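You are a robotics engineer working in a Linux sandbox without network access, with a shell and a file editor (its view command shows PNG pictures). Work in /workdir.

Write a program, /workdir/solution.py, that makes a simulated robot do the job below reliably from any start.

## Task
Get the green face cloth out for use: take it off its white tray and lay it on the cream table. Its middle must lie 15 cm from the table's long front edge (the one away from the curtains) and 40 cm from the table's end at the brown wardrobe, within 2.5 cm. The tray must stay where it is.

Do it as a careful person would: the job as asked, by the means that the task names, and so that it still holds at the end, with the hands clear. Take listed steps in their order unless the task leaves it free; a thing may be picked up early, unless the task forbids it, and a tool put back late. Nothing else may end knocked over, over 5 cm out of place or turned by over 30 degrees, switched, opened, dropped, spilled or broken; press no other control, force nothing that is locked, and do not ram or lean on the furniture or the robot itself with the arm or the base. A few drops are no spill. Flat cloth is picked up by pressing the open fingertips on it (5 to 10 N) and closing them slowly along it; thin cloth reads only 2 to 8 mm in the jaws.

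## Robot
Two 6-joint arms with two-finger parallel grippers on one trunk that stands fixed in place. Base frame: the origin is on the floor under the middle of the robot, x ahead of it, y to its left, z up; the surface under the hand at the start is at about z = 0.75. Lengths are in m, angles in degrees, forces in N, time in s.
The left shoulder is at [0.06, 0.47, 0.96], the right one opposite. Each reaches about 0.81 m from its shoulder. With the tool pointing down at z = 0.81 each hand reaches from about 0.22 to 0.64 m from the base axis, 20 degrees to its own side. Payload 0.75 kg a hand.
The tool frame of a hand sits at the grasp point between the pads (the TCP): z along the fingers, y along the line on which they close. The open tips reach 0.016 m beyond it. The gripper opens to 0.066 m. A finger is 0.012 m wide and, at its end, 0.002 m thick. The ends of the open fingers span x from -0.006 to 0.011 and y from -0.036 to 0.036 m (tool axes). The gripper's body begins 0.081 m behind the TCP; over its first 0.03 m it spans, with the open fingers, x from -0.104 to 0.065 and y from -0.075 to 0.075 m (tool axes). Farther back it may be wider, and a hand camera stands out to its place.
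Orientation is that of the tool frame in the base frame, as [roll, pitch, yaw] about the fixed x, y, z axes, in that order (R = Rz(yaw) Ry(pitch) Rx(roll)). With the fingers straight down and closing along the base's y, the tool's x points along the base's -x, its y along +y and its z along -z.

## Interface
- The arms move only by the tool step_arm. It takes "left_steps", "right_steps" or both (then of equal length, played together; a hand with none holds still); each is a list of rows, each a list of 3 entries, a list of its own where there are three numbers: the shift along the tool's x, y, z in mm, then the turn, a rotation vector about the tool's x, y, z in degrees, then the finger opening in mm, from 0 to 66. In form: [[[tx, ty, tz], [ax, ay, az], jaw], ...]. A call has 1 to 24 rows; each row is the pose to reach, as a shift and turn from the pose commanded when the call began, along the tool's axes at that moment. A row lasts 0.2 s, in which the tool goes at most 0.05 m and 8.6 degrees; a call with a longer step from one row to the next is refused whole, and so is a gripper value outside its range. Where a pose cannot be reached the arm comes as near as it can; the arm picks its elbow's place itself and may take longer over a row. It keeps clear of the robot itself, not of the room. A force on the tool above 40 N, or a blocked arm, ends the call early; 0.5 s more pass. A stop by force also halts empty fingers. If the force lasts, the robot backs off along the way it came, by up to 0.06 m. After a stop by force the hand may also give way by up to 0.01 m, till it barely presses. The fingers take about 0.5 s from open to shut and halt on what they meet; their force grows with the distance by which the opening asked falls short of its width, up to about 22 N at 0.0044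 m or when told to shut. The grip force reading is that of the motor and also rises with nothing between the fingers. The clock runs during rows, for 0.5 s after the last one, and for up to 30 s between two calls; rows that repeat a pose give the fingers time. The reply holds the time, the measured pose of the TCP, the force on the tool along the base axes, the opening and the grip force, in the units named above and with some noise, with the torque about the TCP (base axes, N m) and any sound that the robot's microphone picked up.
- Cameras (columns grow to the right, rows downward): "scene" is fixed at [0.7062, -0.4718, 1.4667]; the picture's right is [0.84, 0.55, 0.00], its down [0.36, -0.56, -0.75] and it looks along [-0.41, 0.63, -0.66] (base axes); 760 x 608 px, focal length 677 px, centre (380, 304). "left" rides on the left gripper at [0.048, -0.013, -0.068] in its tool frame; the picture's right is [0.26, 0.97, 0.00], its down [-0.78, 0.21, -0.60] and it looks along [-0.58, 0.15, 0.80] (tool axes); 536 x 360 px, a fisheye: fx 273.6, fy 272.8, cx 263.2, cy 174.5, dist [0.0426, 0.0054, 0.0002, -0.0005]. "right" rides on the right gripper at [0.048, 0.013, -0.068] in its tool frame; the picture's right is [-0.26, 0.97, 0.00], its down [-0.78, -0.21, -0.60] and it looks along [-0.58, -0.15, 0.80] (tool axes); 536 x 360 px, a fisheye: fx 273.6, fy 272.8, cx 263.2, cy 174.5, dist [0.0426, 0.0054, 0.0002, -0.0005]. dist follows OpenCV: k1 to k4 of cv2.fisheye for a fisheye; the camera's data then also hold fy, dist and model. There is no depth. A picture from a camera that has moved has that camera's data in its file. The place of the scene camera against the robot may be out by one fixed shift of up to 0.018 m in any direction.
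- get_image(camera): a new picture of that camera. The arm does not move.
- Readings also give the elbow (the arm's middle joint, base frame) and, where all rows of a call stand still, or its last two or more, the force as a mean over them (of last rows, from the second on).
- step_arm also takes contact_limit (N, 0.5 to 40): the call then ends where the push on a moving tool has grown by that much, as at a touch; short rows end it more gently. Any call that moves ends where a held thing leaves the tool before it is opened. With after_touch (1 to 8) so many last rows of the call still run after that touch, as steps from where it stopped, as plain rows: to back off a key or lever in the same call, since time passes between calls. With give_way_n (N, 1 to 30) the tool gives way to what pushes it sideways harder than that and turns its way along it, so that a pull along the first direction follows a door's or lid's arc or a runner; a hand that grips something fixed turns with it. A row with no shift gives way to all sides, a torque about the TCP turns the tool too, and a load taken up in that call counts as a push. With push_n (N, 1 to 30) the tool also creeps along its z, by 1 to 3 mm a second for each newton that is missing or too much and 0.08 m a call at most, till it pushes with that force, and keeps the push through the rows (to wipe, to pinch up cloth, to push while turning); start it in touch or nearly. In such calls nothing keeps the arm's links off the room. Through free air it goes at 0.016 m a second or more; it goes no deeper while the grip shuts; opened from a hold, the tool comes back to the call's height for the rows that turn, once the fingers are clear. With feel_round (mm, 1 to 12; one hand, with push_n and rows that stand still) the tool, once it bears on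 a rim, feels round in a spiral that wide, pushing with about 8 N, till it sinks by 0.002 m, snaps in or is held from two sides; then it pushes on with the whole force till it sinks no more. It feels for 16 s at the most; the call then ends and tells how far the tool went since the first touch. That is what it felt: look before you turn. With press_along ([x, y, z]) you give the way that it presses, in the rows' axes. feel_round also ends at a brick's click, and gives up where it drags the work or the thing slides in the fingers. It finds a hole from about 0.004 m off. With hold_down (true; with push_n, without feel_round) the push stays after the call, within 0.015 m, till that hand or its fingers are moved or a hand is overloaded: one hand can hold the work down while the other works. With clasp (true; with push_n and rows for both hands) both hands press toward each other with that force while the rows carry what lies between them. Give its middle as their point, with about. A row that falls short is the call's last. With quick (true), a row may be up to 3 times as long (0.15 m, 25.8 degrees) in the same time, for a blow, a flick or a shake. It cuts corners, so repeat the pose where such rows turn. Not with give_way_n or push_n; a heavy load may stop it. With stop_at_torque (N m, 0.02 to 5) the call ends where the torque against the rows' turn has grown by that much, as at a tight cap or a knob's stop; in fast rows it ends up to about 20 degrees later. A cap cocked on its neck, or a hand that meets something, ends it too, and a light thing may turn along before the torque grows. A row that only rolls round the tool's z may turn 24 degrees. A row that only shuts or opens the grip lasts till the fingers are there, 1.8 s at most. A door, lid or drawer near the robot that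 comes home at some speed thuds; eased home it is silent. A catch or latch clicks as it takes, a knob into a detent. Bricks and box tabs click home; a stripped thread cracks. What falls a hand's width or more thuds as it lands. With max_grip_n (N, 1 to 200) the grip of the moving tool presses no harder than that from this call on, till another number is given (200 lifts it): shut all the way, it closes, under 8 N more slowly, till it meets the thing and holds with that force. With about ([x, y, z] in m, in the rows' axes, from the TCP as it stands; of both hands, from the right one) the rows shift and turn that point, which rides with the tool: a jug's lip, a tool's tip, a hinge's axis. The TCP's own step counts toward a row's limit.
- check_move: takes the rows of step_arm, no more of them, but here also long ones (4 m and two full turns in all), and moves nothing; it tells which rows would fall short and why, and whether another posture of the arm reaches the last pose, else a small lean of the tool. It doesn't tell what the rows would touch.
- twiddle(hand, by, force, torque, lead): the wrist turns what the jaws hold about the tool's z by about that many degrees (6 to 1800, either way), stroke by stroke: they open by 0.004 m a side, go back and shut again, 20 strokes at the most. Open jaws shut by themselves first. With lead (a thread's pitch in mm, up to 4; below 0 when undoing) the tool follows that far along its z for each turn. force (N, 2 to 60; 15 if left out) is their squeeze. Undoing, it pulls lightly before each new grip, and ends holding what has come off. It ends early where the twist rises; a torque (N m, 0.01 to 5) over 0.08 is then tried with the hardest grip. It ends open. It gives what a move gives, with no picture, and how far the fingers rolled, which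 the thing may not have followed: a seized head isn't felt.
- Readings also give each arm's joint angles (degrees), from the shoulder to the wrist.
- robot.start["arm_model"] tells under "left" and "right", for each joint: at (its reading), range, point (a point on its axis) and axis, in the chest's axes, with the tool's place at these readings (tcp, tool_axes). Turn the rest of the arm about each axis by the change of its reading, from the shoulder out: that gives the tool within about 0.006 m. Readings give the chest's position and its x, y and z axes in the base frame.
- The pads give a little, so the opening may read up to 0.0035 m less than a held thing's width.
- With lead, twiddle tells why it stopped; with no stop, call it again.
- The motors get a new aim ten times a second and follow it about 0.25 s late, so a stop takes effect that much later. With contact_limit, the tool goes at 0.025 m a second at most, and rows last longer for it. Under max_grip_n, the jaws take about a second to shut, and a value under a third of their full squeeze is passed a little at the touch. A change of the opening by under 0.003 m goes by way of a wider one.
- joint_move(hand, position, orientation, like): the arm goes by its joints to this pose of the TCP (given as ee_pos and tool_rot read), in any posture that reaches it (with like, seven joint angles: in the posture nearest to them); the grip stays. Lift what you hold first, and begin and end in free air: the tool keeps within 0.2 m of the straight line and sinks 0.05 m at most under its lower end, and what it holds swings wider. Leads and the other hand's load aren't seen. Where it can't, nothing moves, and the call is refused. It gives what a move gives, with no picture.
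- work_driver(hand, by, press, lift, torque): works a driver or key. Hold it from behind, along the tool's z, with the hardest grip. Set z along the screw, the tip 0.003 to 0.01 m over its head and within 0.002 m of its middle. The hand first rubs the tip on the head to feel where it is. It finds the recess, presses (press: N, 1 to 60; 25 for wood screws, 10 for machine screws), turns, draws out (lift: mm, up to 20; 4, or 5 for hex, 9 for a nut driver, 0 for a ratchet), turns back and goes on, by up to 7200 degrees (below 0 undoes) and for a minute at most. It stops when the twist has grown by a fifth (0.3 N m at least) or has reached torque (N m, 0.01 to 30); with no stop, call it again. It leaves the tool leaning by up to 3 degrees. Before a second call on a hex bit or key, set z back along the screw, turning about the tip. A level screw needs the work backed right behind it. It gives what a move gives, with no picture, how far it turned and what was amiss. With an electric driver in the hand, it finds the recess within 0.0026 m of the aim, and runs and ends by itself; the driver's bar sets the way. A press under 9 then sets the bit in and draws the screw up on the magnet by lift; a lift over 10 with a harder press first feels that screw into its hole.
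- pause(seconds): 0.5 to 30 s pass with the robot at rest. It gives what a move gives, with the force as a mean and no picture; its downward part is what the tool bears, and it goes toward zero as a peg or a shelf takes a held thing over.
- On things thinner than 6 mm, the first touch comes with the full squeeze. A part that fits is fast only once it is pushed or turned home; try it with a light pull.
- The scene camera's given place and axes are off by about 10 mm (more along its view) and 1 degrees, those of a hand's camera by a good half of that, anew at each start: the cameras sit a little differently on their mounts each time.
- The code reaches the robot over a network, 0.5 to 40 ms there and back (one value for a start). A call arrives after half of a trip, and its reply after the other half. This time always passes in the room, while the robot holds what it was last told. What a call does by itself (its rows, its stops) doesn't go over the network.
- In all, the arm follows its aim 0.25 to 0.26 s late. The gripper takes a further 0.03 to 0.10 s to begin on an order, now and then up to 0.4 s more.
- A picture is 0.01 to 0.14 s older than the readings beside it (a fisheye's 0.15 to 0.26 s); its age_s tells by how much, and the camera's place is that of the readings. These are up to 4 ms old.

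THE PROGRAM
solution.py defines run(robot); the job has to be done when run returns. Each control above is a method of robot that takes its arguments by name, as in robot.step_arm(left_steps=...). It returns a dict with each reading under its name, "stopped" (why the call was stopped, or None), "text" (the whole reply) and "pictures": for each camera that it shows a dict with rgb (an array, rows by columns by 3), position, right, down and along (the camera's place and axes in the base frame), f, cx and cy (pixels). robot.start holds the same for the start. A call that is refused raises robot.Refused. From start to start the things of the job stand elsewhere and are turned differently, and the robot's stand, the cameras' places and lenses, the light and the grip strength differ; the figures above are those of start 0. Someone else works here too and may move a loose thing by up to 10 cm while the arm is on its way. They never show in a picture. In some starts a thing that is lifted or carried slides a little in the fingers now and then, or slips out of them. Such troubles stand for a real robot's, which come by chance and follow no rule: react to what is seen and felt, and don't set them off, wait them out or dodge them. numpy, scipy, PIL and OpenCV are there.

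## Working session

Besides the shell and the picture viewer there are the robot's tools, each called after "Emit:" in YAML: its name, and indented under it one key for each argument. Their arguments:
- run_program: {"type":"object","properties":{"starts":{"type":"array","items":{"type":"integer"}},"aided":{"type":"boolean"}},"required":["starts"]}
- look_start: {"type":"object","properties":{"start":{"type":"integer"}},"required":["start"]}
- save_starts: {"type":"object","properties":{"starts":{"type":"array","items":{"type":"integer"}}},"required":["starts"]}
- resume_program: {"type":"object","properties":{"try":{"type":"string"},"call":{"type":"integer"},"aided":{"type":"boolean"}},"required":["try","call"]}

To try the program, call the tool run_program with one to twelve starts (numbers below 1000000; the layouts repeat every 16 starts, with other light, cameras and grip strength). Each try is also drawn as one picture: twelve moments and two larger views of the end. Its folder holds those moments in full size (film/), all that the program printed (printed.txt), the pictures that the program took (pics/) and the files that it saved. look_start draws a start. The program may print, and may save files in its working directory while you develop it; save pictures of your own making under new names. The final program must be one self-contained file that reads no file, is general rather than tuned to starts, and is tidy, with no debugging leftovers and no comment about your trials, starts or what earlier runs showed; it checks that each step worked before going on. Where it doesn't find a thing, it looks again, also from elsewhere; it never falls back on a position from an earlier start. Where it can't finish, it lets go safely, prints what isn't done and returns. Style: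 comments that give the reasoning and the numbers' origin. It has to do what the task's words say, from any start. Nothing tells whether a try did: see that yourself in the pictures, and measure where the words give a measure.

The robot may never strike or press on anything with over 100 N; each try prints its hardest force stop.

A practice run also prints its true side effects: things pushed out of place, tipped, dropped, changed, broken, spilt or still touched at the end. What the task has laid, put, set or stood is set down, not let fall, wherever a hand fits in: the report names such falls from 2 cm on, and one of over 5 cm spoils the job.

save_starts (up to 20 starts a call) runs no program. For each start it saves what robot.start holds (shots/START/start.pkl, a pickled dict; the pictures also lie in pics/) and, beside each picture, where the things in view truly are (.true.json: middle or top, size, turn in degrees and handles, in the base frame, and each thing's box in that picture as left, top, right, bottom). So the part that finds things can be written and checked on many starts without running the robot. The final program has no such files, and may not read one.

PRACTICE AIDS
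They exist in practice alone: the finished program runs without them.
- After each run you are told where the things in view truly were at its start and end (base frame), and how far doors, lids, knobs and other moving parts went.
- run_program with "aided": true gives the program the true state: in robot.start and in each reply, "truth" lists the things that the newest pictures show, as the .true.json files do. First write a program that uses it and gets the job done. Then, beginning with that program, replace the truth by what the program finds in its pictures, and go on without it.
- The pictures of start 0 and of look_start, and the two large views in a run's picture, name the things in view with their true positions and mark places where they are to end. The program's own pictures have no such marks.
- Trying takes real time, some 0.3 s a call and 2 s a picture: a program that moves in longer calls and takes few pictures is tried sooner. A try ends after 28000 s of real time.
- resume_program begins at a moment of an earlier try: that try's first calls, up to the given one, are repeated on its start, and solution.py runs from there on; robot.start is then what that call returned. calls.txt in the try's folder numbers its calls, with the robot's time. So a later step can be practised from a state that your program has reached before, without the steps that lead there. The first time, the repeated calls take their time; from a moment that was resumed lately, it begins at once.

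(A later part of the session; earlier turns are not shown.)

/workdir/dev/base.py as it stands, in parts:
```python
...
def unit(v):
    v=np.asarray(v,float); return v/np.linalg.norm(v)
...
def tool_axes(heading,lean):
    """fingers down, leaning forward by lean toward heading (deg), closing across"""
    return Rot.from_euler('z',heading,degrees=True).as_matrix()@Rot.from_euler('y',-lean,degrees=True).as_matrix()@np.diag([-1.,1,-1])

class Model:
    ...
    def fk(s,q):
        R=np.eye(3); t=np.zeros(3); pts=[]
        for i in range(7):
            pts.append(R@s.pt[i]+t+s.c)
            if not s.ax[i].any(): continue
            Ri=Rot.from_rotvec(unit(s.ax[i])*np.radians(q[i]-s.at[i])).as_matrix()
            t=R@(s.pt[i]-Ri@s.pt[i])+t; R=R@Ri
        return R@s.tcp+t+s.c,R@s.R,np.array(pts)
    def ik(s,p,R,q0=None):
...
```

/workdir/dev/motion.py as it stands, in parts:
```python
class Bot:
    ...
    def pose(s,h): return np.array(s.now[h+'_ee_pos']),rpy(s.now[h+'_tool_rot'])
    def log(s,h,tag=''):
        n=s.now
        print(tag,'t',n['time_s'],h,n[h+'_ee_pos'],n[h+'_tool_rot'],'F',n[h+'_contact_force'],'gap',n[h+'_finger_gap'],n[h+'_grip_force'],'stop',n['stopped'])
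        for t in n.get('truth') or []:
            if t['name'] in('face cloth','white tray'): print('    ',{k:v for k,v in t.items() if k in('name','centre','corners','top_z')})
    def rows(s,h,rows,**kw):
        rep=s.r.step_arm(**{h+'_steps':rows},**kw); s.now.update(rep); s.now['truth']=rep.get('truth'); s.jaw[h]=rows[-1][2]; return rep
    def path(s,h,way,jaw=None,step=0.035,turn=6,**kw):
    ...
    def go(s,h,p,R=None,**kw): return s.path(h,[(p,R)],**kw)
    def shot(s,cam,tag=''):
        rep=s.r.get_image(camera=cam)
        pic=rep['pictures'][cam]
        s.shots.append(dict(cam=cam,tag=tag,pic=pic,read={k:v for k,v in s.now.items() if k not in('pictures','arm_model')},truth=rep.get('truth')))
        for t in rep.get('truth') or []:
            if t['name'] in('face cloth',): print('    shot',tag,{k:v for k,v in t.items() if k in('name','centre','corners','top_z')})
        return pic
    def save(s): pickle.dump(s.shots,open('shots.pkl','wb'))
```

View /workdir/runs/003_start0/film.png

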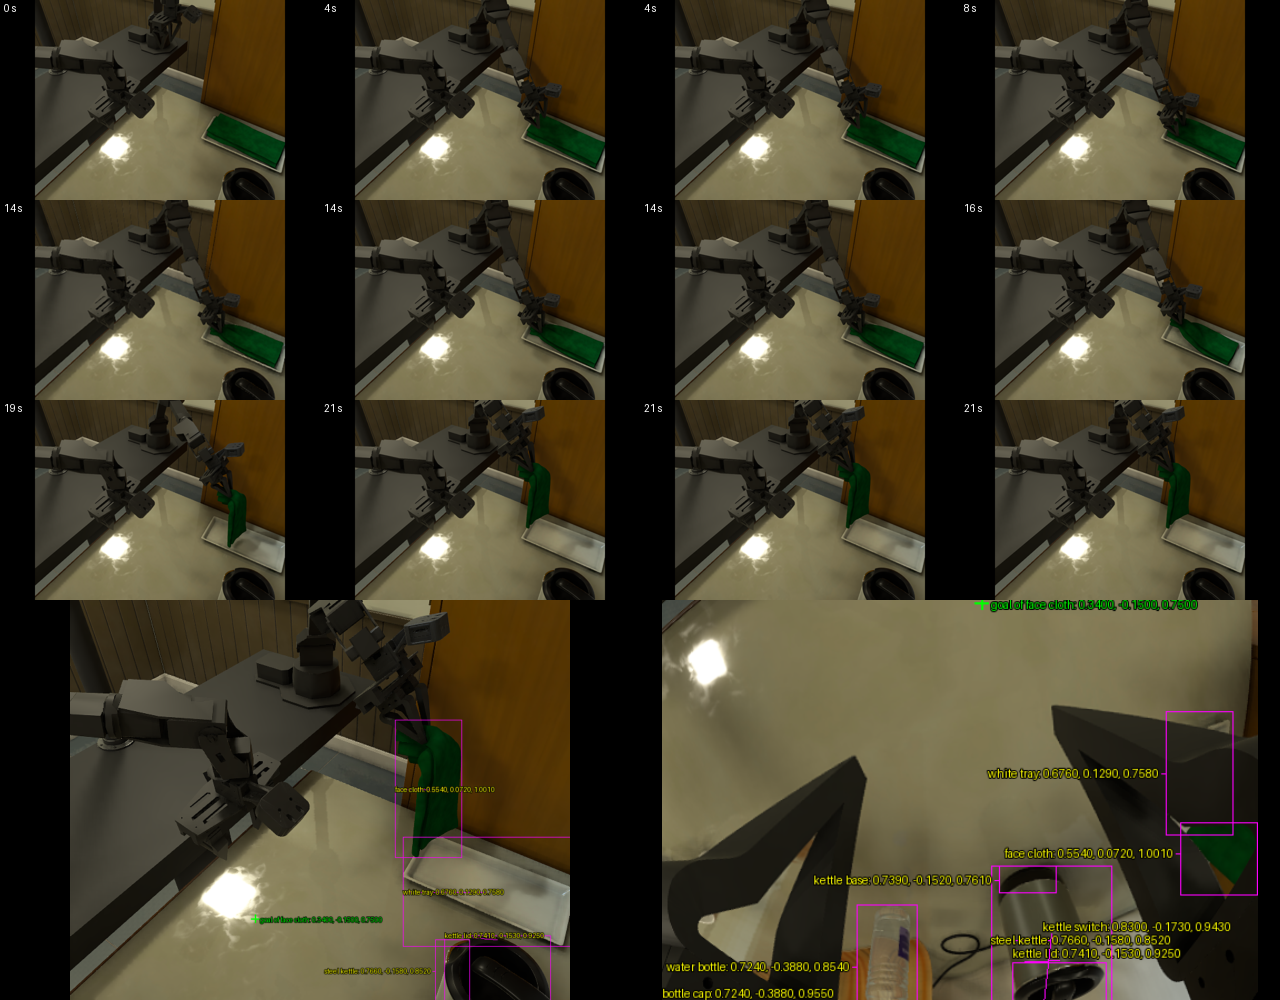

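```bash
cd /workdir; cat > dev/mont.py <<'EOF'
import sys,glob
from PIL import Image,ImageDraw
out=sys.argv[1]; cols=int(sys.argv[2]); w=int(sys.argv[3]); files=sys.argv[4:]
ims=[Image.open(f).convert('RGB') for f in files]
ims=[im.resize((w,int(im.height*w/im.width)),Image.LANCZOS) for im in ims]
h=max(i.height for i in ims); rows=(len(ims)+cols-1)//cols
M=Image.new('RGB',(w*cols,h*rows))
for k,(im,f) in enumerate(zip(ims,files)):
    im=im.point(lambda v:int(255*(v/255)**0.8))
    ImageDraw.Draw(im).text((3,3),'/'.join(f.split('/')[-3:]),fill=(255,255,0))
    M.paste(im,((k%cols)*w,(k//cols)*h))
M.save(out)
EOF
python3 dev/mont.py pics/m.png 3 500 runs/003_start0/pics/*left.png; cat runs/003_start0/calls.txt | cut -c1-150
```

```text
1 1.6 s step_arm
2 1.7 s get_image
3 3.0 s step_arm
4 3.0 s get_image
5 4.2 s step_arm
6 4.2 s get_image
7 4.2 s get_image
8 5.8 s step_arm
9 8.3 s step_arm
10 8.3 s get_image
11 8.4 s get_image
12 14.3 s step_arm
13 14.3 s get_image
14 14.4 s get_image
15 16.1 s step_arm
16 16.2 s get_image
17 16.2 s get_image
18 18.8 s step_arm
19 18.8 s get_image
20 18.8 s get_image
21 20.8 s step_arm
22 20.8 s get_image
23 20.8 s get_image
```

View /workdir/pics/m.png

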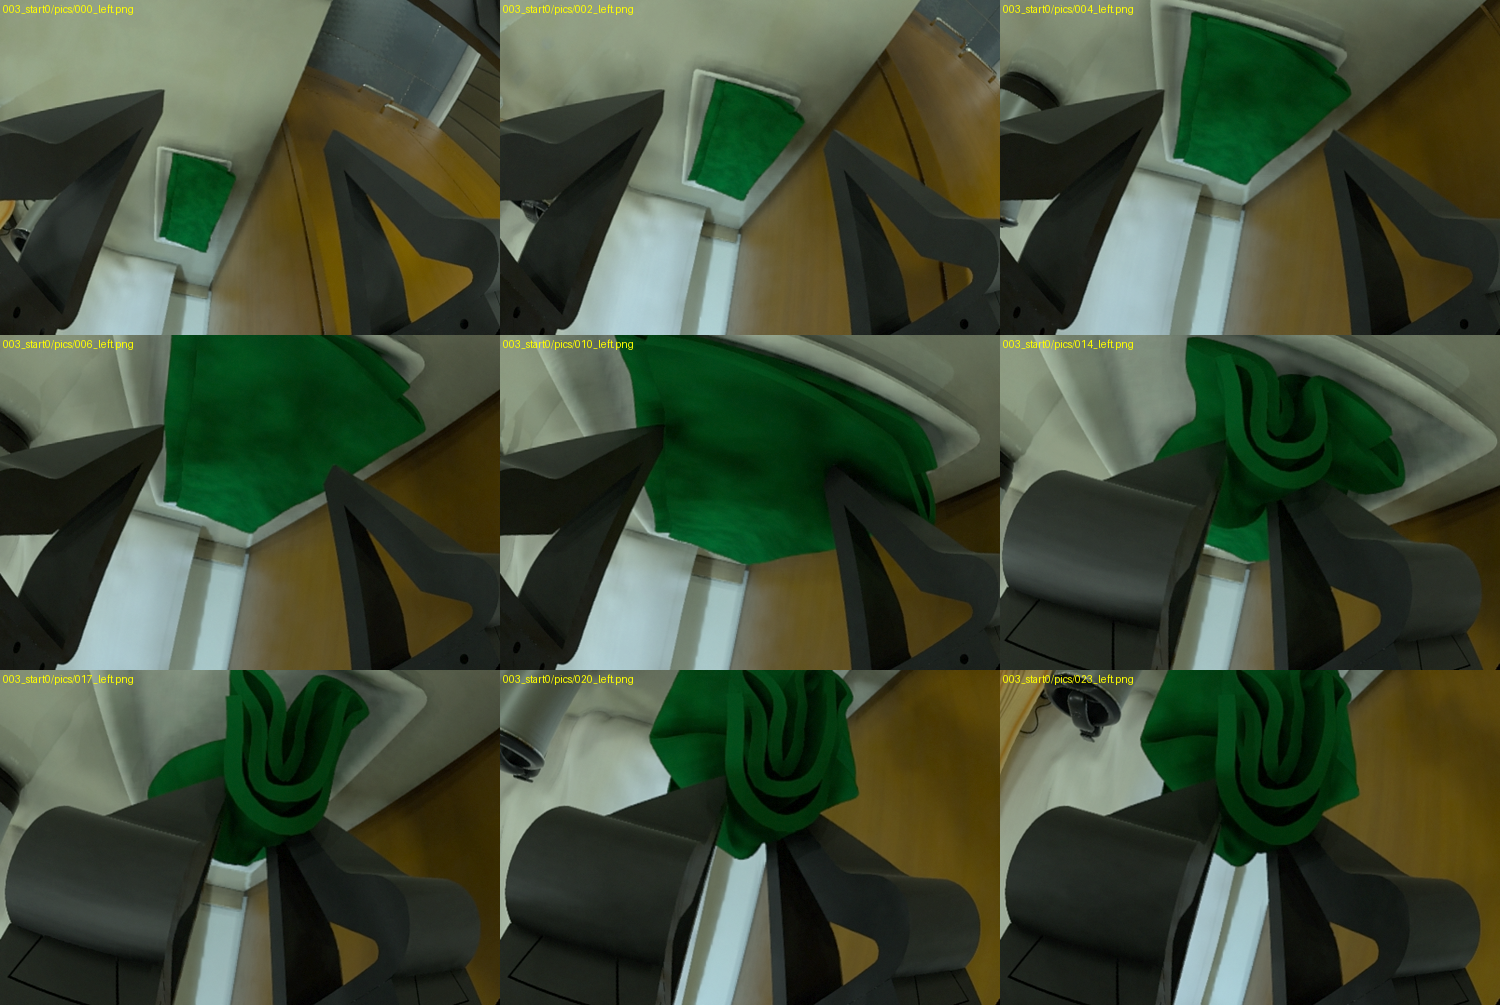

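```bash
cd /workdir/dev; cat > e2.py <<'EOF'

def run(robot):
    b=Bot(robot); h='left'; b.jaw['left']=0
    try:
        b.go('right',(0.28,-0.5,1.1),tool_axes(60,10)); b.log('right')
        goal=np.array([0.34,-0.15,0.75]); d=unit([0.28,-0.62,0]); hd=np.degrees(np.arctan2(d[1],d[0]))
        up=np.array([0,0,1.])
        b.path(h,[((0.42,0.0,1.06),tool_axes(-40,55)),(goal+0.07*d+0.27*up,tool_axes(hd,70))]); b.log(h)
        b.shot('scene','a'); b.shot('right','a')
        b.go(h,goal+0.08*d+0.19*up,tool_axes(hd,70),step=0.02); b.log(h)
        b.shot('scene','b')
        b.path(h,[(goal+0.04*d+0.13*up,tool_axes(hd,60)),(goal-0.02*d+0.08*up,tool_axes(hd,45))],step=0.015); b.log(h)
        b.shot('scene','c')
        b.path(h,[(goal-0.094*d+0.035*up,tool_axes(hd,33))],step=0.015); b.log(h)
        b.shot('scene','d'); b.shot('right','d'); b.shot('left','d')
        b.rows(h,[[[0,0,0],[0,0,0],float(j)] for j in np.linspace(18,66,8)]); b.log(h)
        b.shot('scene','e'); b.shot('left','e')
        p,R=b.pose(h)
        b.go(h,p+0.1*up-0.03*d,step=0.02); b.log(h)
        b.shot('scene','f'); b.shot('left','f'); b.shot('right','f')
        for p,hd_,ln in [((0.33,0.05,1.15),-60,-25),((0.33,0.05,1.15),0,-30),((0.3,0.05,1.15),-90,-30),((0.3,0.1,1.1),-45,-15),((0.38,0.1,1.05),0,-30),((0.25,0.25,1.15),-45,0)]:
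            b.go(h,p,tool_axes(hd_,ln)); b.log(h); b.r.pause(seconds=0.5); b.shot('left','cal')
        h='right'
        for p,hd_,ln in [((0.33,-0.2,1.15),60,-10),((0.33,-0.1,1.15),90,-15),((0.33,-0.1,1.15),0,-30),((0.33,-0.2,1.05),90,0)]:
            b.go(h,p,tool_axes(hd_,ln)); b.log(h); b.r.pause(seconds=0.5); b.shot('right','cal')
    finally:
        b.save()
EOF
cat base.py motion.py e2.py > ../solution.py
```

```text
(no output)
```

Emit:
resume_program:
  try: "003_start0"
  call: 20
  aided: true

```text
start 0: the program ran to its end; ended at 59 s after 49 calls; force stops 0; side effects: none; picture: runs/004_start0/film.png
truly, at the start (base frame, m): face cloth middle [0.674, 0.142, 0.764]; table front strip top [0.32, -0.416, 0.75], turned -90.0 degrees; kettle lid middle [0.741, -0.153, 0.925], turned -13.0 degrees; right wardrobe door middle [0.444, 0.49, 1.231], turned to 0.0 degrees (shut 0.0, open 86.0); bottle cap middle [0.724, -0.388, 0.955], turned 162.0 degrees; steel kettle middle [0.766, -0.158, 0.852], turned -13.0 degrees; kettle base middle [0.739, -0.152, 0.761], turned -13.0 degrees; water bottle middle [0.724, -0.388, 0.854], turned 162.0 degrees
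truly, at the end (base frame, m): face cloth middle [0.348, -0.141, 0.757]; table front strip top [0.32, -0.416, 0.75], turned -90.0 degrees; right wardrobe door middle [0.444, 0.49, 1.231], turned to 0.0 degrees (shut 0.0, open 86.0); kettle lid middle [0.741, -0.153, 0.925], turned -13.0 degrees
truly, parts that move: right wardrobe door turns from 0 (shut) to 86 (open) degrees: 0 at the start, 0 to 0 on the way, 0 at the end; kettle switch turns from 0 (shut) to 14 (open) degrees: 0 at the start, 0 to 0 on the way, 0 at the end
3], [0.345, -0.279, 0.761]], 'top_z': 0.768}
 t 48.2 left [0.2478, 0.2476, 1.1506] [-179.5, -0.1, 135.2] F [6.2, -9.0, 9.6] gap 0.0661 0.1 stop None
     {'name': 'face cloth', 'centre': [0.348, -0.141, 0.757], 'corners': [[0.456, -0.234, 0.757], [0.349, -0.006, 0.766], [0.239, -0.051, 0.753], [0.345, -0.279, 0.761]], 'top_z': 0.768}
    shot cal {'name': 'face cloth', 'centre': [0.348, -0.141, 0.757], 'corners': [[0.456, -0.234, 0.757], [0.349, -0.006, 0.766], [0.239, -0.051, 0.753], [0.345, -0.279, 0.761]], 'top_z': 0.768}
 t 51.6 right [0.3313, -0.1996, 1.1478] [-179.5, -10.1, -119.9] F [-12.4, -13.8, -13.2] gap 0.0661 0.1 stop None
     {'name': 'face cloth', 'centre': [0.348, -0.141, 0.757], 'corners': [[0.456, -0.234, 0.757], [0.349, -0.006, 0.766], [0.239, -0.051, 0.753], [0.345, -0.279, 0.761]], 'top_z': 0.768}
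    shot cal {'name': 'face cloth', 'centre': [0.348, -0.141, 0.757], 'corners': [[0.456, -0.234, 0.757], [0.349, -0.006, 0.766], [0.239, -0.051, 0.753], [0.345, -0.279, 0.761]], 'top_z': 0.768}
 t 53.6 right [0.3315, -0.1742, 1.1482] [-179.2, -11.2, -113.0] F [-14.0, -17.4, -16.4] gap 0.0661 0.1 stop None
     {'name': 'face cloth', 'centre': [0.348, -0.141, 0.757], 'corners': [[0.456, -0.234, 0.757], [0.349, -0.006, 0.766], [0.239, -0.051, 0.753], [0.345, -0.279, 0.761]], 'top_z': 0.768}
    shot cal {'name': 'face cloth', 'centre': [0.348, -0.141, 0.757], 'corners': [[0.456, -0.234, 0.757], [0.349, -0.006, 0.766], [0.239, -0.051, 0.753], [0.345, -0.279, 0.761]], 'top_z': 0.768}
 t 55.4 right [0.3315, -0.174, 1.1482] [-179.1, -11.2, -113.5] F [-6.0, -9.3, -5.7] gap 0.0661 0.0 stop None
     {'name': 'face cloth', 'centre': [0.348, -0.141, 0.757], 'corners': [[0.456, -0.234, 0.757], [0.349, -0.006, 0.766], [0.239, -0.051, 0.753], [0.345, -0.279, 0.761]], 'top_z': 0.768}
    shot cal {'name': 'face cloth', 'centre': [0.348, -0.141, 0.757], 'corners': [[0.456, -0.234, 0.757], [0.349, -0.006, 0.766], [0.239, -0.051, 0.753], [0.345, -0.279, 0.761]], 'top_z': 0.768}
 t 58.0 right [0.3289, -0.1973, 1.0398] [179.1, -1.3, -90.2] F [11.6, 12.6, 5.6] gap 0.0661 0.0 stop None
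     {'name': 'face cloth', 'centre': [0.348, -0.141, 0.757], 'corners': [[0.456, -0.234, 0.757], [0.349, -0.006, 0.766], [0.239, -0.051, 0.753], [0.345, -0.279, 0.761]], 'top_z': 0.768}
    shot cal {'name': 'face cloth', 'centre': [0.348, -0.141, 0.757], 'corners': [[0.456, -0.234, 0.757], [0.349, -0.006, 0.766], [0.239, -0.051, 0.753], [0.345, -0.279, 0.761]], 'top_z': 0.768}
```

```bash
cd /workdir; grep -v "^     {" runs/004_start0/printed.txt | cut -c1-230 | uniq | head -42; python3 dev/mont.py pics/m.png 4 400 runs/004_start0/pics/*scene.png; python3 dev/mont.py pics/m2.png 4 450 runs/004_start0/pics/*left.png runs/004_start0/pics/*right.png
```

```text
 t 21.4 right [0.2778, -0.5012, 1.0923] [178.7, 10.6, -120.3] F [2.7, -0.3, -8.6] gap 0.0661 0.0 stop None
 t 24.8 left [0.3683, -0.2087, 1.0402] [174.7, 71.0, 109.4] F [-10.4, 24.7, -3.5] gap 0.0133 13.9 stop None
    shot a {'name': 'face cloth', 'centre': [0.392, -0.243, 0.975], 'corners': [[0.452, -0.264, 0.864], [0.444, -0.206, 1.002], [0.35, -0.181, 1.03], [0.349, -0.301, 0.871]], 'top_z': 1.062}
    shot a {'name': 'face cloth', 'centre': [0.393, -0.242, 0.975], 'corners': [[0.453, -0.26, 0.864], [0.445, -0.206, 1.003], [0.35, -0.181, 1.03], [0.351, -0.299, 0.87]], 'top_z': 1.062}
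 t 26.6 left [0.3729, -0.2279, 0.9398] [179.4, 69.8, 113.5] F [-11.5, 26.0, 3.0] gap 0.0133 13.4 stop None
    shot b {'name': 'face cloth', 'centre': [0.4, -0.258, 0.874], 'corners': [[0.464, -0.273, 0.764], [0.443, -0.219, 0.91], [0.354, -0.2, 0.931], [0.36, -0.308, 0.765]], 'top_z': 0.961}
 t 29.4 left [0.3306, -0.1315, 0.81] [-179.7, 44.4, 114.4] F [7.4, -17.0, -9.4] gap 0.0132 13.6 stop None
    shot c {'name': 'face cloth', 'centre': [0.37, -0.184, 0.774], 'corners': [[0.463, -0.262, 0.754], [0.407, -0.13, 0.782], [0.301, -0.108, 0.794], [0.347, -0.29, 0.76]], 'top_z': 0.826}
 t 31.1 left [0.3015, -0.0658, 0.7888] [-179.9, 33.1, 114.3] F [6.0, -16.2, -8.6] gap 0.0132 13.9 stop None
    shot d {'name': 'face cloth', 'centre': [0.348, -0.146, 0.764], 'corners': [[0.456, -0.234, 0.757], [0.343, -0.037, 0.763], [0.27, -0.04, 0.779], [0.346, -0.28, 0.761]], 'top_z': 0.805}
    shot d {'name': 'face cloth', 'centre': [0.348, -0.146, 0.764], 'corners': [[0.456, -0.234, 0.757], [0.343, -0.036, 0.763], [0.27, -0.04, 0.779], [0.345, -0.28, 0.761]], 'top_z': 0.805}
    shot d {'name': 'face cloth', 'centre': [0.348, -0.145, 0.764], 'corners': [[0.456, -0.234, 0.757], [0.343, -0.036, 0.763], [0.27, -0.04, 0.779], [0.345, -0.28, 0.761]], 'top_z': 0.804}
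 t 33.8 left [0.3012, -0.0633, 0.7876] [179.9, 32.8, 114.4] F [6.9, -15.7, -7.3] gap 0.0661 0.0 stop None
    shot e {'name': 'face cloth', 'centre': [0.348, -0.141, 0.757], 'corners': [[0.456, -0.234, 0.757], [0.349, -0.006, 0.766], [0.239, -0.051, 0.753], [0.345, -0.279, 0.761]], 'top_z': 0.768}
 t 35.6 left [0.2895, -0.0392, 0.8925] [179.9, 33.6, 114.4] F [7.7, -15.8, -4.2] gap 0.0661 0.0 stop None
    shot f {'name': 'face cloth', 'centre': [0.348, -0.141, 0.757], 'corners': [[0.456, -0.234, 0.757], [0.349, -0.006, 0.766], [0.239, -0.051, 0.753], [0.345, -0.279, 0.761]], 'top_z': 0.768}
 t 37.7 left [0.3126, 0.0194, 1.072] [-179.3, -0.7, 117.8] F [-2.0, 2.7, 2.6] gap 0.0661 0.0 stop None
    shot cal {'name': 'face cloth', 'centre': [0.348, -0.141, 0.757], 'corners': [[0.456, -0.234, 0.757], [0.349, -0.006, 0.766], [0.239, -0.051, 0.753], [0.345, -0.279, 0.761]], 'top_z': 0.768}
 t 39.5 left [0.3116, 0.0213, 1.0669] [-178.9, -2.3, 118.5] F [-4.7, 7.6, -1.7] gap 0.0661 0.1 stop None
    shot cal {'name': 'face cloth', 'centre': [0.348, -0.141, 0.757], 'corners': [[0.456, -0.234, 0.757], [0.349, -0.006, 0.766], [0.239, -0.051, 0.753], [0.345, -0.279, 0.761]], 'top_z': 0.768}
 t 41.3 left [0.3127, 0.0194, 1.0494] [-178.8, -4.4, 118.6] F [7.7, -14.5, 1.0] gap 0.0661 0.0 stop None
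    shot cal {'name': 'face cloth', 'centre': [0.348, -0.141, 0.757], 'corners': [[0.456, -0.234, 0.757], [0.349, -0.006, 0.766], [0.239, -0.051, 0.753], [0.345, -0.279, 0.761]], 'top_z': 0.768}
 t 43.7 left [0.3027, 0.0929, 1.0983] [-179.5, -12.8, 132.8] F [14.5, -24.0, 11.2] gap 0.0661 0.2 stop None
    shot cal {'name': 'face cloth', 'centre': [0.348, -0.141, 0.757], 'corners': [[0.456, -0.234, 0.757], [0.349, -0.006, 0.766], [0.239, -0.051, 0.753], [0.345, -0.279, 0.761]], 'top_z': 0.768}
 t 45.6 left [0.309, 0.0985, 1.0965] [-178.7, -14.0, 137.9] F [-2.6, 2.7, -4.2] gap 0.0661 0.0 stop None
    shot cal {'name': 'face cloth', 'centre': [0.348, -0.141, 0.757], 'corners': [[0.456, -0.234, 0.757], [0.349, -0.006, 0.766], [0.239, -0.051, 0.753], [0.345, -0.279, 0.761]], 'top_z': 0.768}
 t 48.2 left [0.2478, 0.2476, 1.1506] [-179.5, -0.1, 135.2] F [6.2, -9.0, 9.6] gap 0.0661 0.1 stop None
    shot cal {'name': 'face cloth', 'centre': [0.348, -0.141, 0.757], 'corners': [[0.456, -0.234, 0.757], [0.349, -0.006, 0.766], [0.239, -0.051, 0.753], [0.345, -0.279, 0.761]], 'top_z': 0.768}
 t 51.6 right [0.3313, -0.1996, 1.1478] [-179.5, -10.1, -119.9] F [-12.4, -13.8, -13.2] gap 0.0661 0.1 stop None
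    shot cal {'name': 'face cloth', 'centre': [0.348, -0.141, 0.757], 'corners': [[0.456, -0.234, 0.757], [0.349, -0.006, 0.766], [0.239, -0.051, 0.753], [0.345, -0.279, 0.761]], 'top_z': 0.768}
 t 53.6 right [0.3315, -0.1742, 1.1482] [-179.2, -11.2, -113.0] F [-14.0, -17.4, -16.4] gap 0.0661 0.1 stop None
    shot cal {'name': 'face cloth', 'centre': [0.348, -0.141, 0.757], 'corners': [[0.456, -0.234, 0.757], [0.349, -0.006, 0.766], [0.239, -0.051, 0.753], [0.345, -0.279, 0.761]], 'top_z': 0.768}
 t 55.4 right [0.3315, -0.174, 1.1482] [-179.1, -11.2, -113.5] F [-6.0, -9.3, -5.7] gap 0.0661 0.0 stop None
    shot cal {'name': 'face cloth', 'centre': [0.348, -0.141, 0.757], 'corners': [[0.456, -0.234, 0.757], [0.349, -0.006, 0.766], [0.239, -0.051, 0.753], [0.345, -0.279, 0.761]], 'top_z': 0.768}
 t 58.0 right [0.3289, -0.1973, 1.0398] [179.1, -1.3, -90.2] F [11.6, 12.6, 5.6] gap 0.0661 0.0 stop None
    shot cal {'name': 'face cloth', 'centre': [0.348, -0.141, 0.757], 'corners': [[0.456, -0.234, 0.757], [0.349, -0.006, 0.766], [0.239, -0.051, 0.753], [0.345, -0.279, 0.761]], 'top_z': 0.768}
```

View /workdir/pics/m.png

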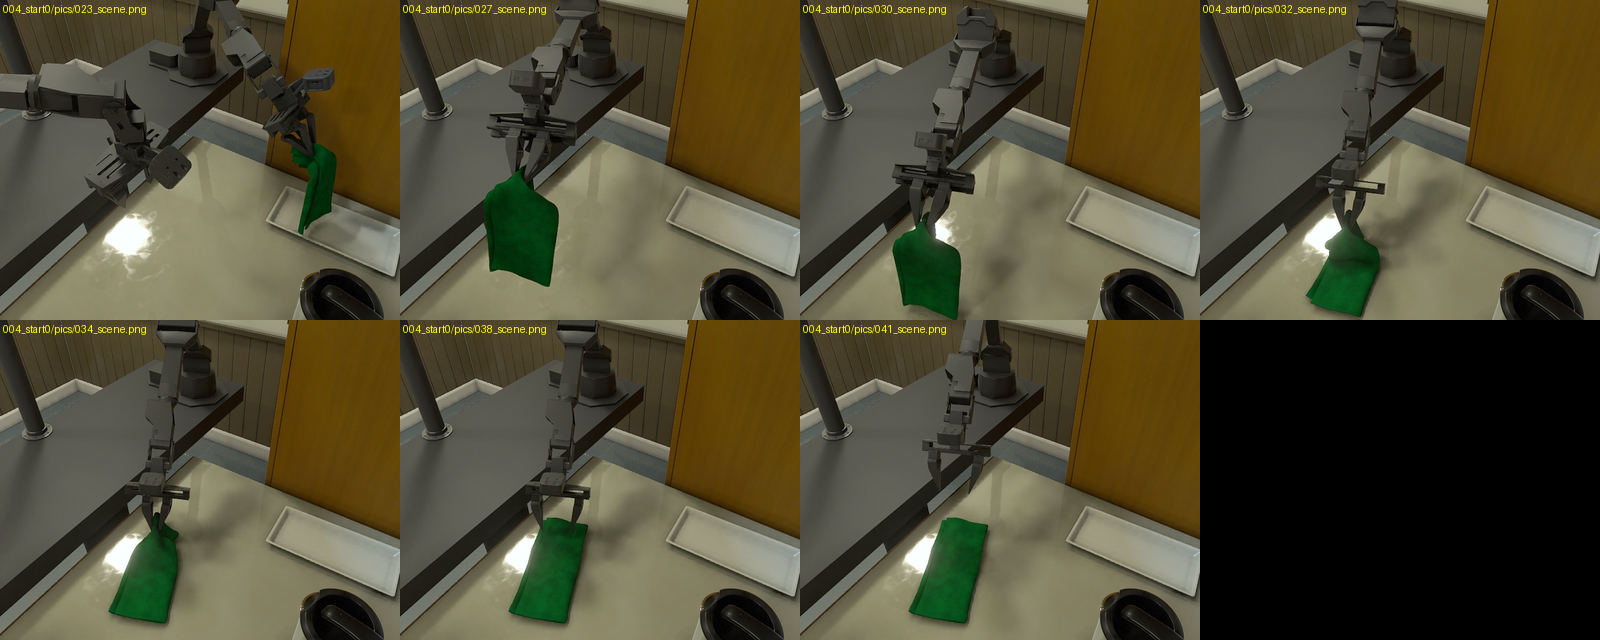

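View /workdir/pics/m2.png

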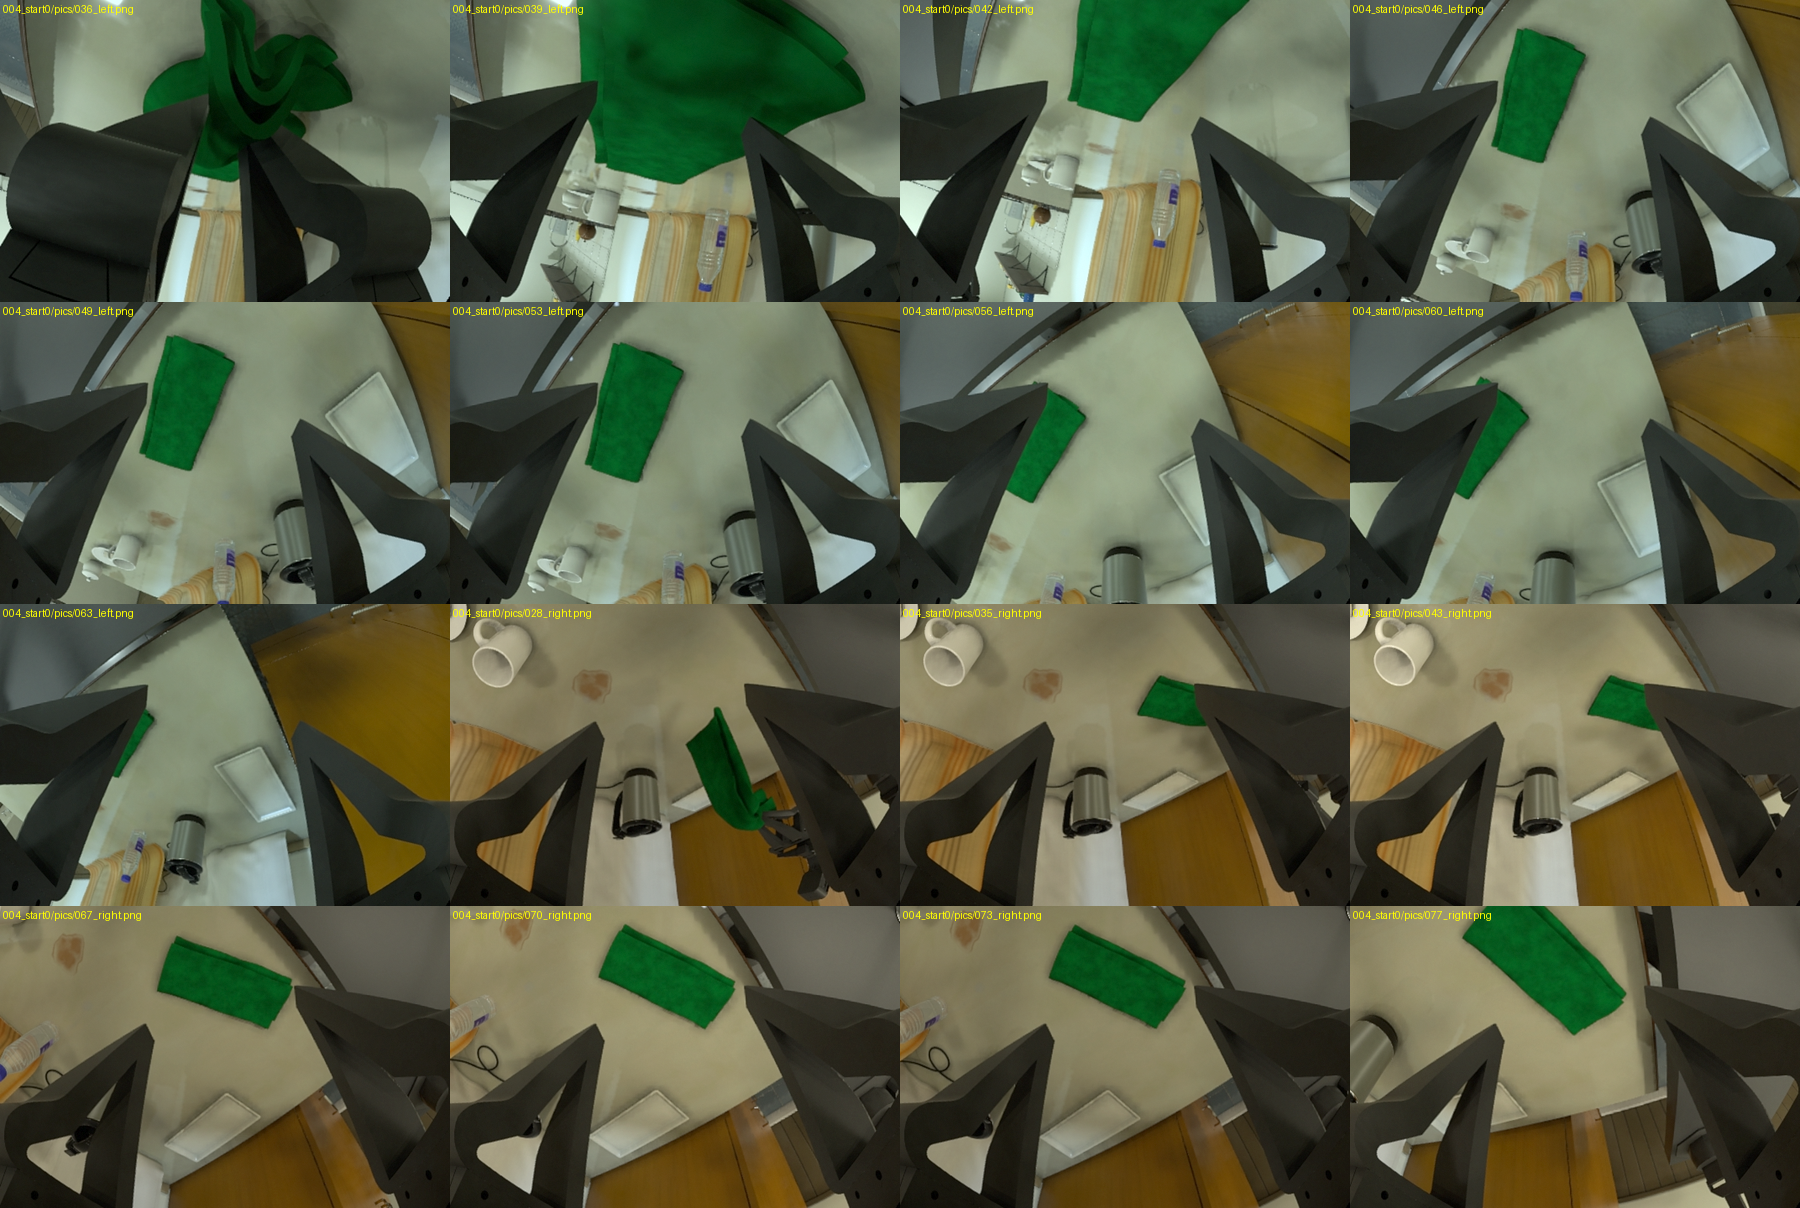

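```bash
cd /workdir/dev; cat > cam.py <<'EOF'

class View:
    def __init__(s,pic):
        s.rgb=np.asarray(pic['rgb']); s.p=np.array(pic['position'],float)
        A=np.array([pic['right'],pic['down'],pic['along']],float).T
        s.R=Rot.from_matrix(A).as_matrix()
        s.f=np.array([pic['f'],pic.get('fy',pic['f'])]); s.c=np.array([pic['cx'],pic['cy']])
        s.k=np.array(pic['dist'],float) if pic.get('model')=='fisheye' else None
    def bend(s,th):
        t2=th*th; k=s.k
        return th*(1+t2*(k[0]+t2*(k[1]+t2*(k[2]+t2*k[3]))))
    def pix(s,X,R=None,p=None):
        v=(np.atleast_2d(X)-(s.p if p is None else p))@(s.R if R is None else R)
        if s.k is None: return v[:,:2]/np.maximum(v[:,2:],1e-3)*s.f+s.c
        r=np.hypot(v[:,0],v[:,1])+1e-12
        return v[:,:2]*(s.bend(np.arctan2(r,v[:,2]))/r)[:,None]*s.f+s.c
    def rays(s,uv):
        m=(np.atleast_2d(uv)-s.c)/s.f
        if s.k is None:
            v=np.c_[m,np.ones(len(m))]; return v/np.linalg.norm(v,axis=1)[:,None]
        r=np.linalg.norm(m,axis=1)+1e-12; g=np.linspace(0,1.7,400); th=np.interp(r,s.bend(g),g)
        return np.c_[m*(np.sin(th)/r)[:,None],np.cos(th)]
    def ground(s,uv,z,R=None,p=None):
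        d=s.rays(uv)@(s.R if R is None else R).T; p=s.p if p is None else p
        return p+d*((z-p[2])/d[:,2])[:,None]
EOF
cat > ov.py <<'EOF'
exec(open('base.py').read()); exec(open('cam.py').read())
import sys
S=[s for s in pickle.load(open('../runs/004_start0/shots.pkl','rb')) if s['tag']=='cal']
S=[S[i] for i in (0,3,5,6,7,9)]
out=[]
for s in S:
    v=View(s['pic']); im=cv2.resize(v.rgb,None,fx=1.6,fy=1.6,interpolation=cv2.INTER_CUBIC)
    t=np.linspace(0,1,60)[:,None]
    for a,b in [((0.19,-1,0.75),(0.19,0.25,0.75)),((0.19,0.25,0.75),(1,0.25,0.75)),((0.434,0.255,0.0),(0.434,0.255,1.2))]:
        for u in v.pix(np.array(a)+t*(np.array(b)-a)): cv2.circle(im,tuple(int(x) for x in (u+.5)*1.6),1,(255,0,0),-1)
    for th in s['truth']:
        if th['name']=='face cloth':
            for u in v.pix(np.array(th['corners'])): cv2.circle(im,tuple(int(x) for x in (u+.5)*1.6),3,(255,0,255),-1)
    out.append(im)
cv2.imwrite('../pics/m.png',np.vstack([np.hstack(out[i:i+2]) for i in range(0,6,2)])[...,::-1])
EOF
python3 ov.py
```

```text
(no output)
```

View /workdir/pics/m.png

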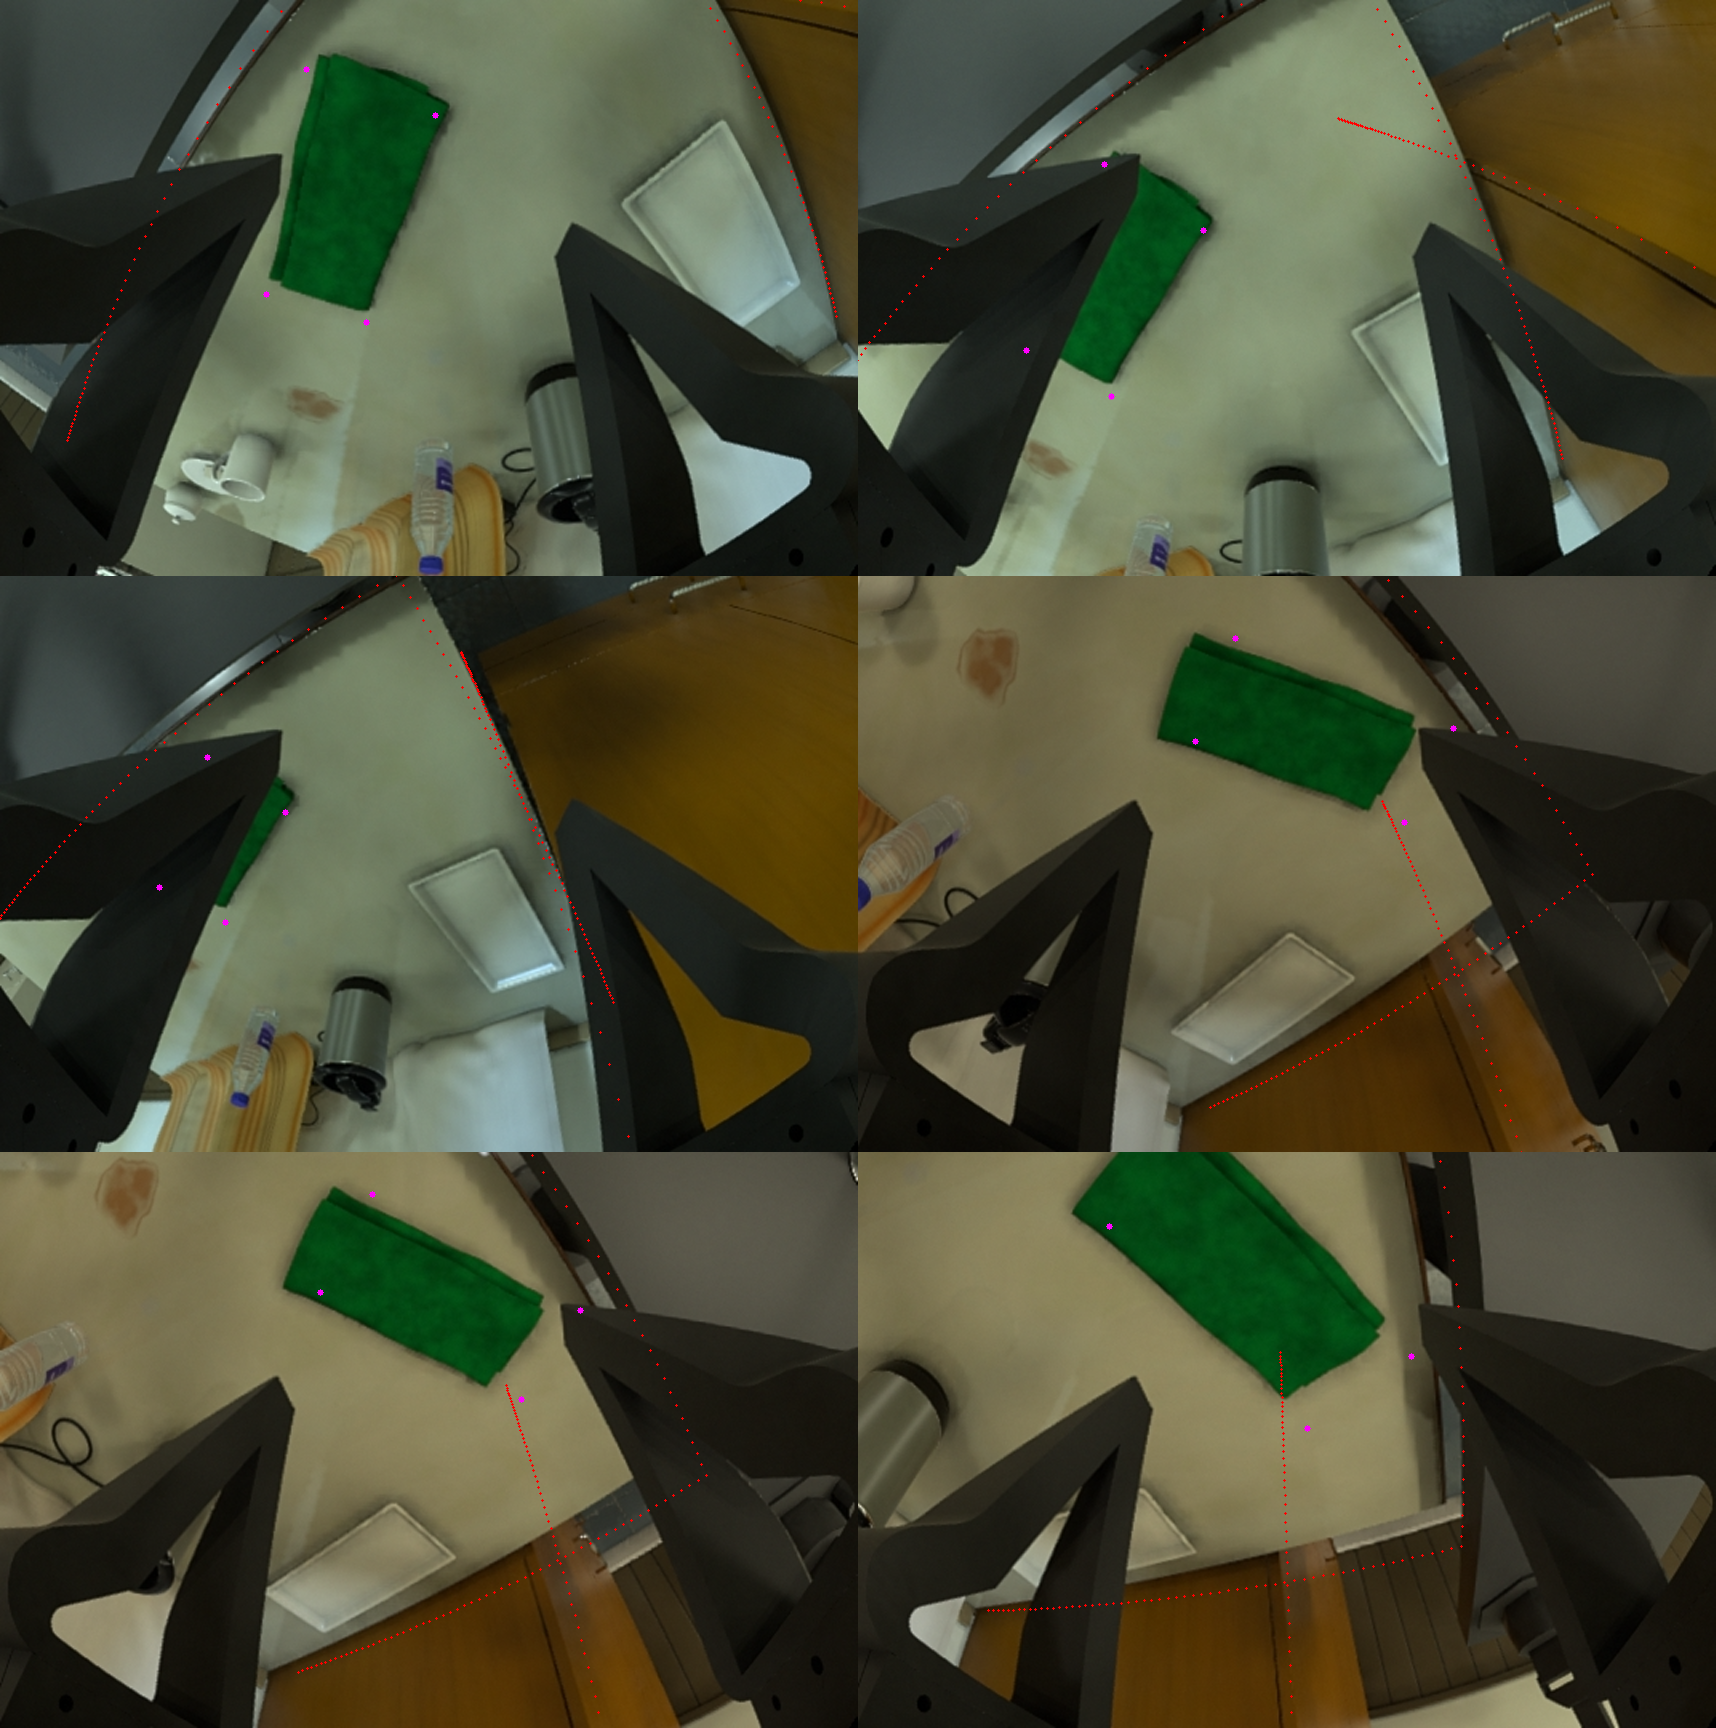

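```bash
cd /workdir/dev; python3 -c "
from base import *
np.set_printoptions(precision=2,suppress=True,linewidth=200)
d=pickle.load(open('../shots/0/start.pkl','rb'))
for h,L in {'left':[((0.26,0.18,1.08),-45,-18),((0.30,0.10,1.05),-50,-10),((0.31,0.03,1.02),-62,0),((0.27,0.17,0.86),-45,-25),((0.27,0.15,1.02),0,-22),((0.3,0.05,1.02),60,-5),((0.3,0.07,0.88),70,-5),((0.28,0.12,1.05),-90,-10),((0.36,0.11,1.0),0,10)],
  'right':[((0.33,-0.2,1.08),60,-10),((0.30,-0.15,1.08),100,-5),((0.36,-0.05,1.0),130,0),((0.33,-0.25,1.1),110,-10),((0.28,-0.5,1.1),60,10),((0.3,-0.42,1.1),90,0)]}.items():
  m=Model(d,h)
  for p,head,lean in L:
    R=tool_axes(head,lean); q,e=m.ik(np.array(p),R); _,_,pts=m.fk(q)
    print(h,p,head,lean,q,round(e,3),'wrist',pts[5],'reach',np.linalg.norm(pts[5]-pts[1]).round(3))
"
```

```text
left (0.26, 0.18, 1.08) -45 -18 [ 53.85  10.74   0.    74.22   2.96 112.86   9.54] 0.0 wrist [0.3  0.14 1.27] reach 0.517
left (0.3, 0.1, 1.05) -50 -10 [ 56.51  24.37   0.    58.34   1.19 107.27   6.72] 0.0 wrist [0.32 0.07 1.25] reach 0.555
left (0.31, 0.03, 1.02) -62 0 [60.39 31.72  0.   51.4  -0.   96.93 -1.65] 0.0 wrist [0.31 0.03 1.22] reach 0.569
left (0.27, 0.17, 0.86) -45 -25 [53.13 27.99  0.   93.33  3.45 83.52  6.94] 0.0 wrist [0.33 0.11 1.04] reach 0.457
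left (0.27, 0.15, 1.02) 0 -22 [48.31 13.95  0.   82.09 16.47 98.67 48.65] 0.0 wrist [0.34 0.15 1.21] reach 0.494
left (0.3, 0.05, 1.02) 60 -5 [ 58.42  23.73   0.    64.67   4.44  89.2  118.41] 0.0 wrist [0.31 0.07 1.22] reach 0.541
left (0.3, 0.07, 0.88) 70 -5 [ 57.32  25.59   0.    89.21   4.53  62.22 125.27] 0.0 wrist [0.31 0.09 1.08] reach 0.471
left (0.28, 0.12, 1.05) -90 -10 [ 60.24  16.81   0.    69.98  -5.08 101.91 -30.47] 0.0 wrist [0.28 0.09 1.25] reach 0.528
left (0.36, 0.11, 1.0) 0 10 [53.59 17.89  0.   77.93 -8.17 78.36 54.79] 0.0 wrist [0.33 0.11 1.2 ] reach 0.506
right (0.33, -0.2, 1.08) 60 -10 [ 46.25  11.37   0.    72.03  -2.47 106.34 -14.29] 0.0 wrist [ 0.35 -0.17  1.28] reach 0.523
right (0.3, -0.15, 1.08) 100 -5 [ 54.91  10.7    0.    72.52  -3.63 100.32 -45.67] 0.0 wrist [ 0.3  -0.13  1.28] reach 0.521
right (0.36, -0.05, 1.0) 130 0 [ 54.48  33.99   0.    51.33  -0.04  94.68 -75.57] 0.0 wrist [ 0.36 -0.05  1.2 ] reach 0.569
right (0.33, -0.25, 1.1) 110 -10 [ 44.4    0.76   0.    82.02  -9.32 101.24 -67.15] 0.0 wrist [ 0.32 -0.22  1.3 ] reach 0.494
right (0.28, -0.5, 1.1) 60 10 [-16.47 -27.48   0.   109.18   9.73  95.84 -75.31] 0.0 wrist [ 0.26 -0.53  1.3 ] reach 0.398
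right (0.3, -0.42, 1.1) 90 0 [ 11.8  -21.1    0.   103.7   -0.04  97.39 -78.25] 0.0 wrist [ 0.3  -0.42  1.3 ] reach 0.419
```

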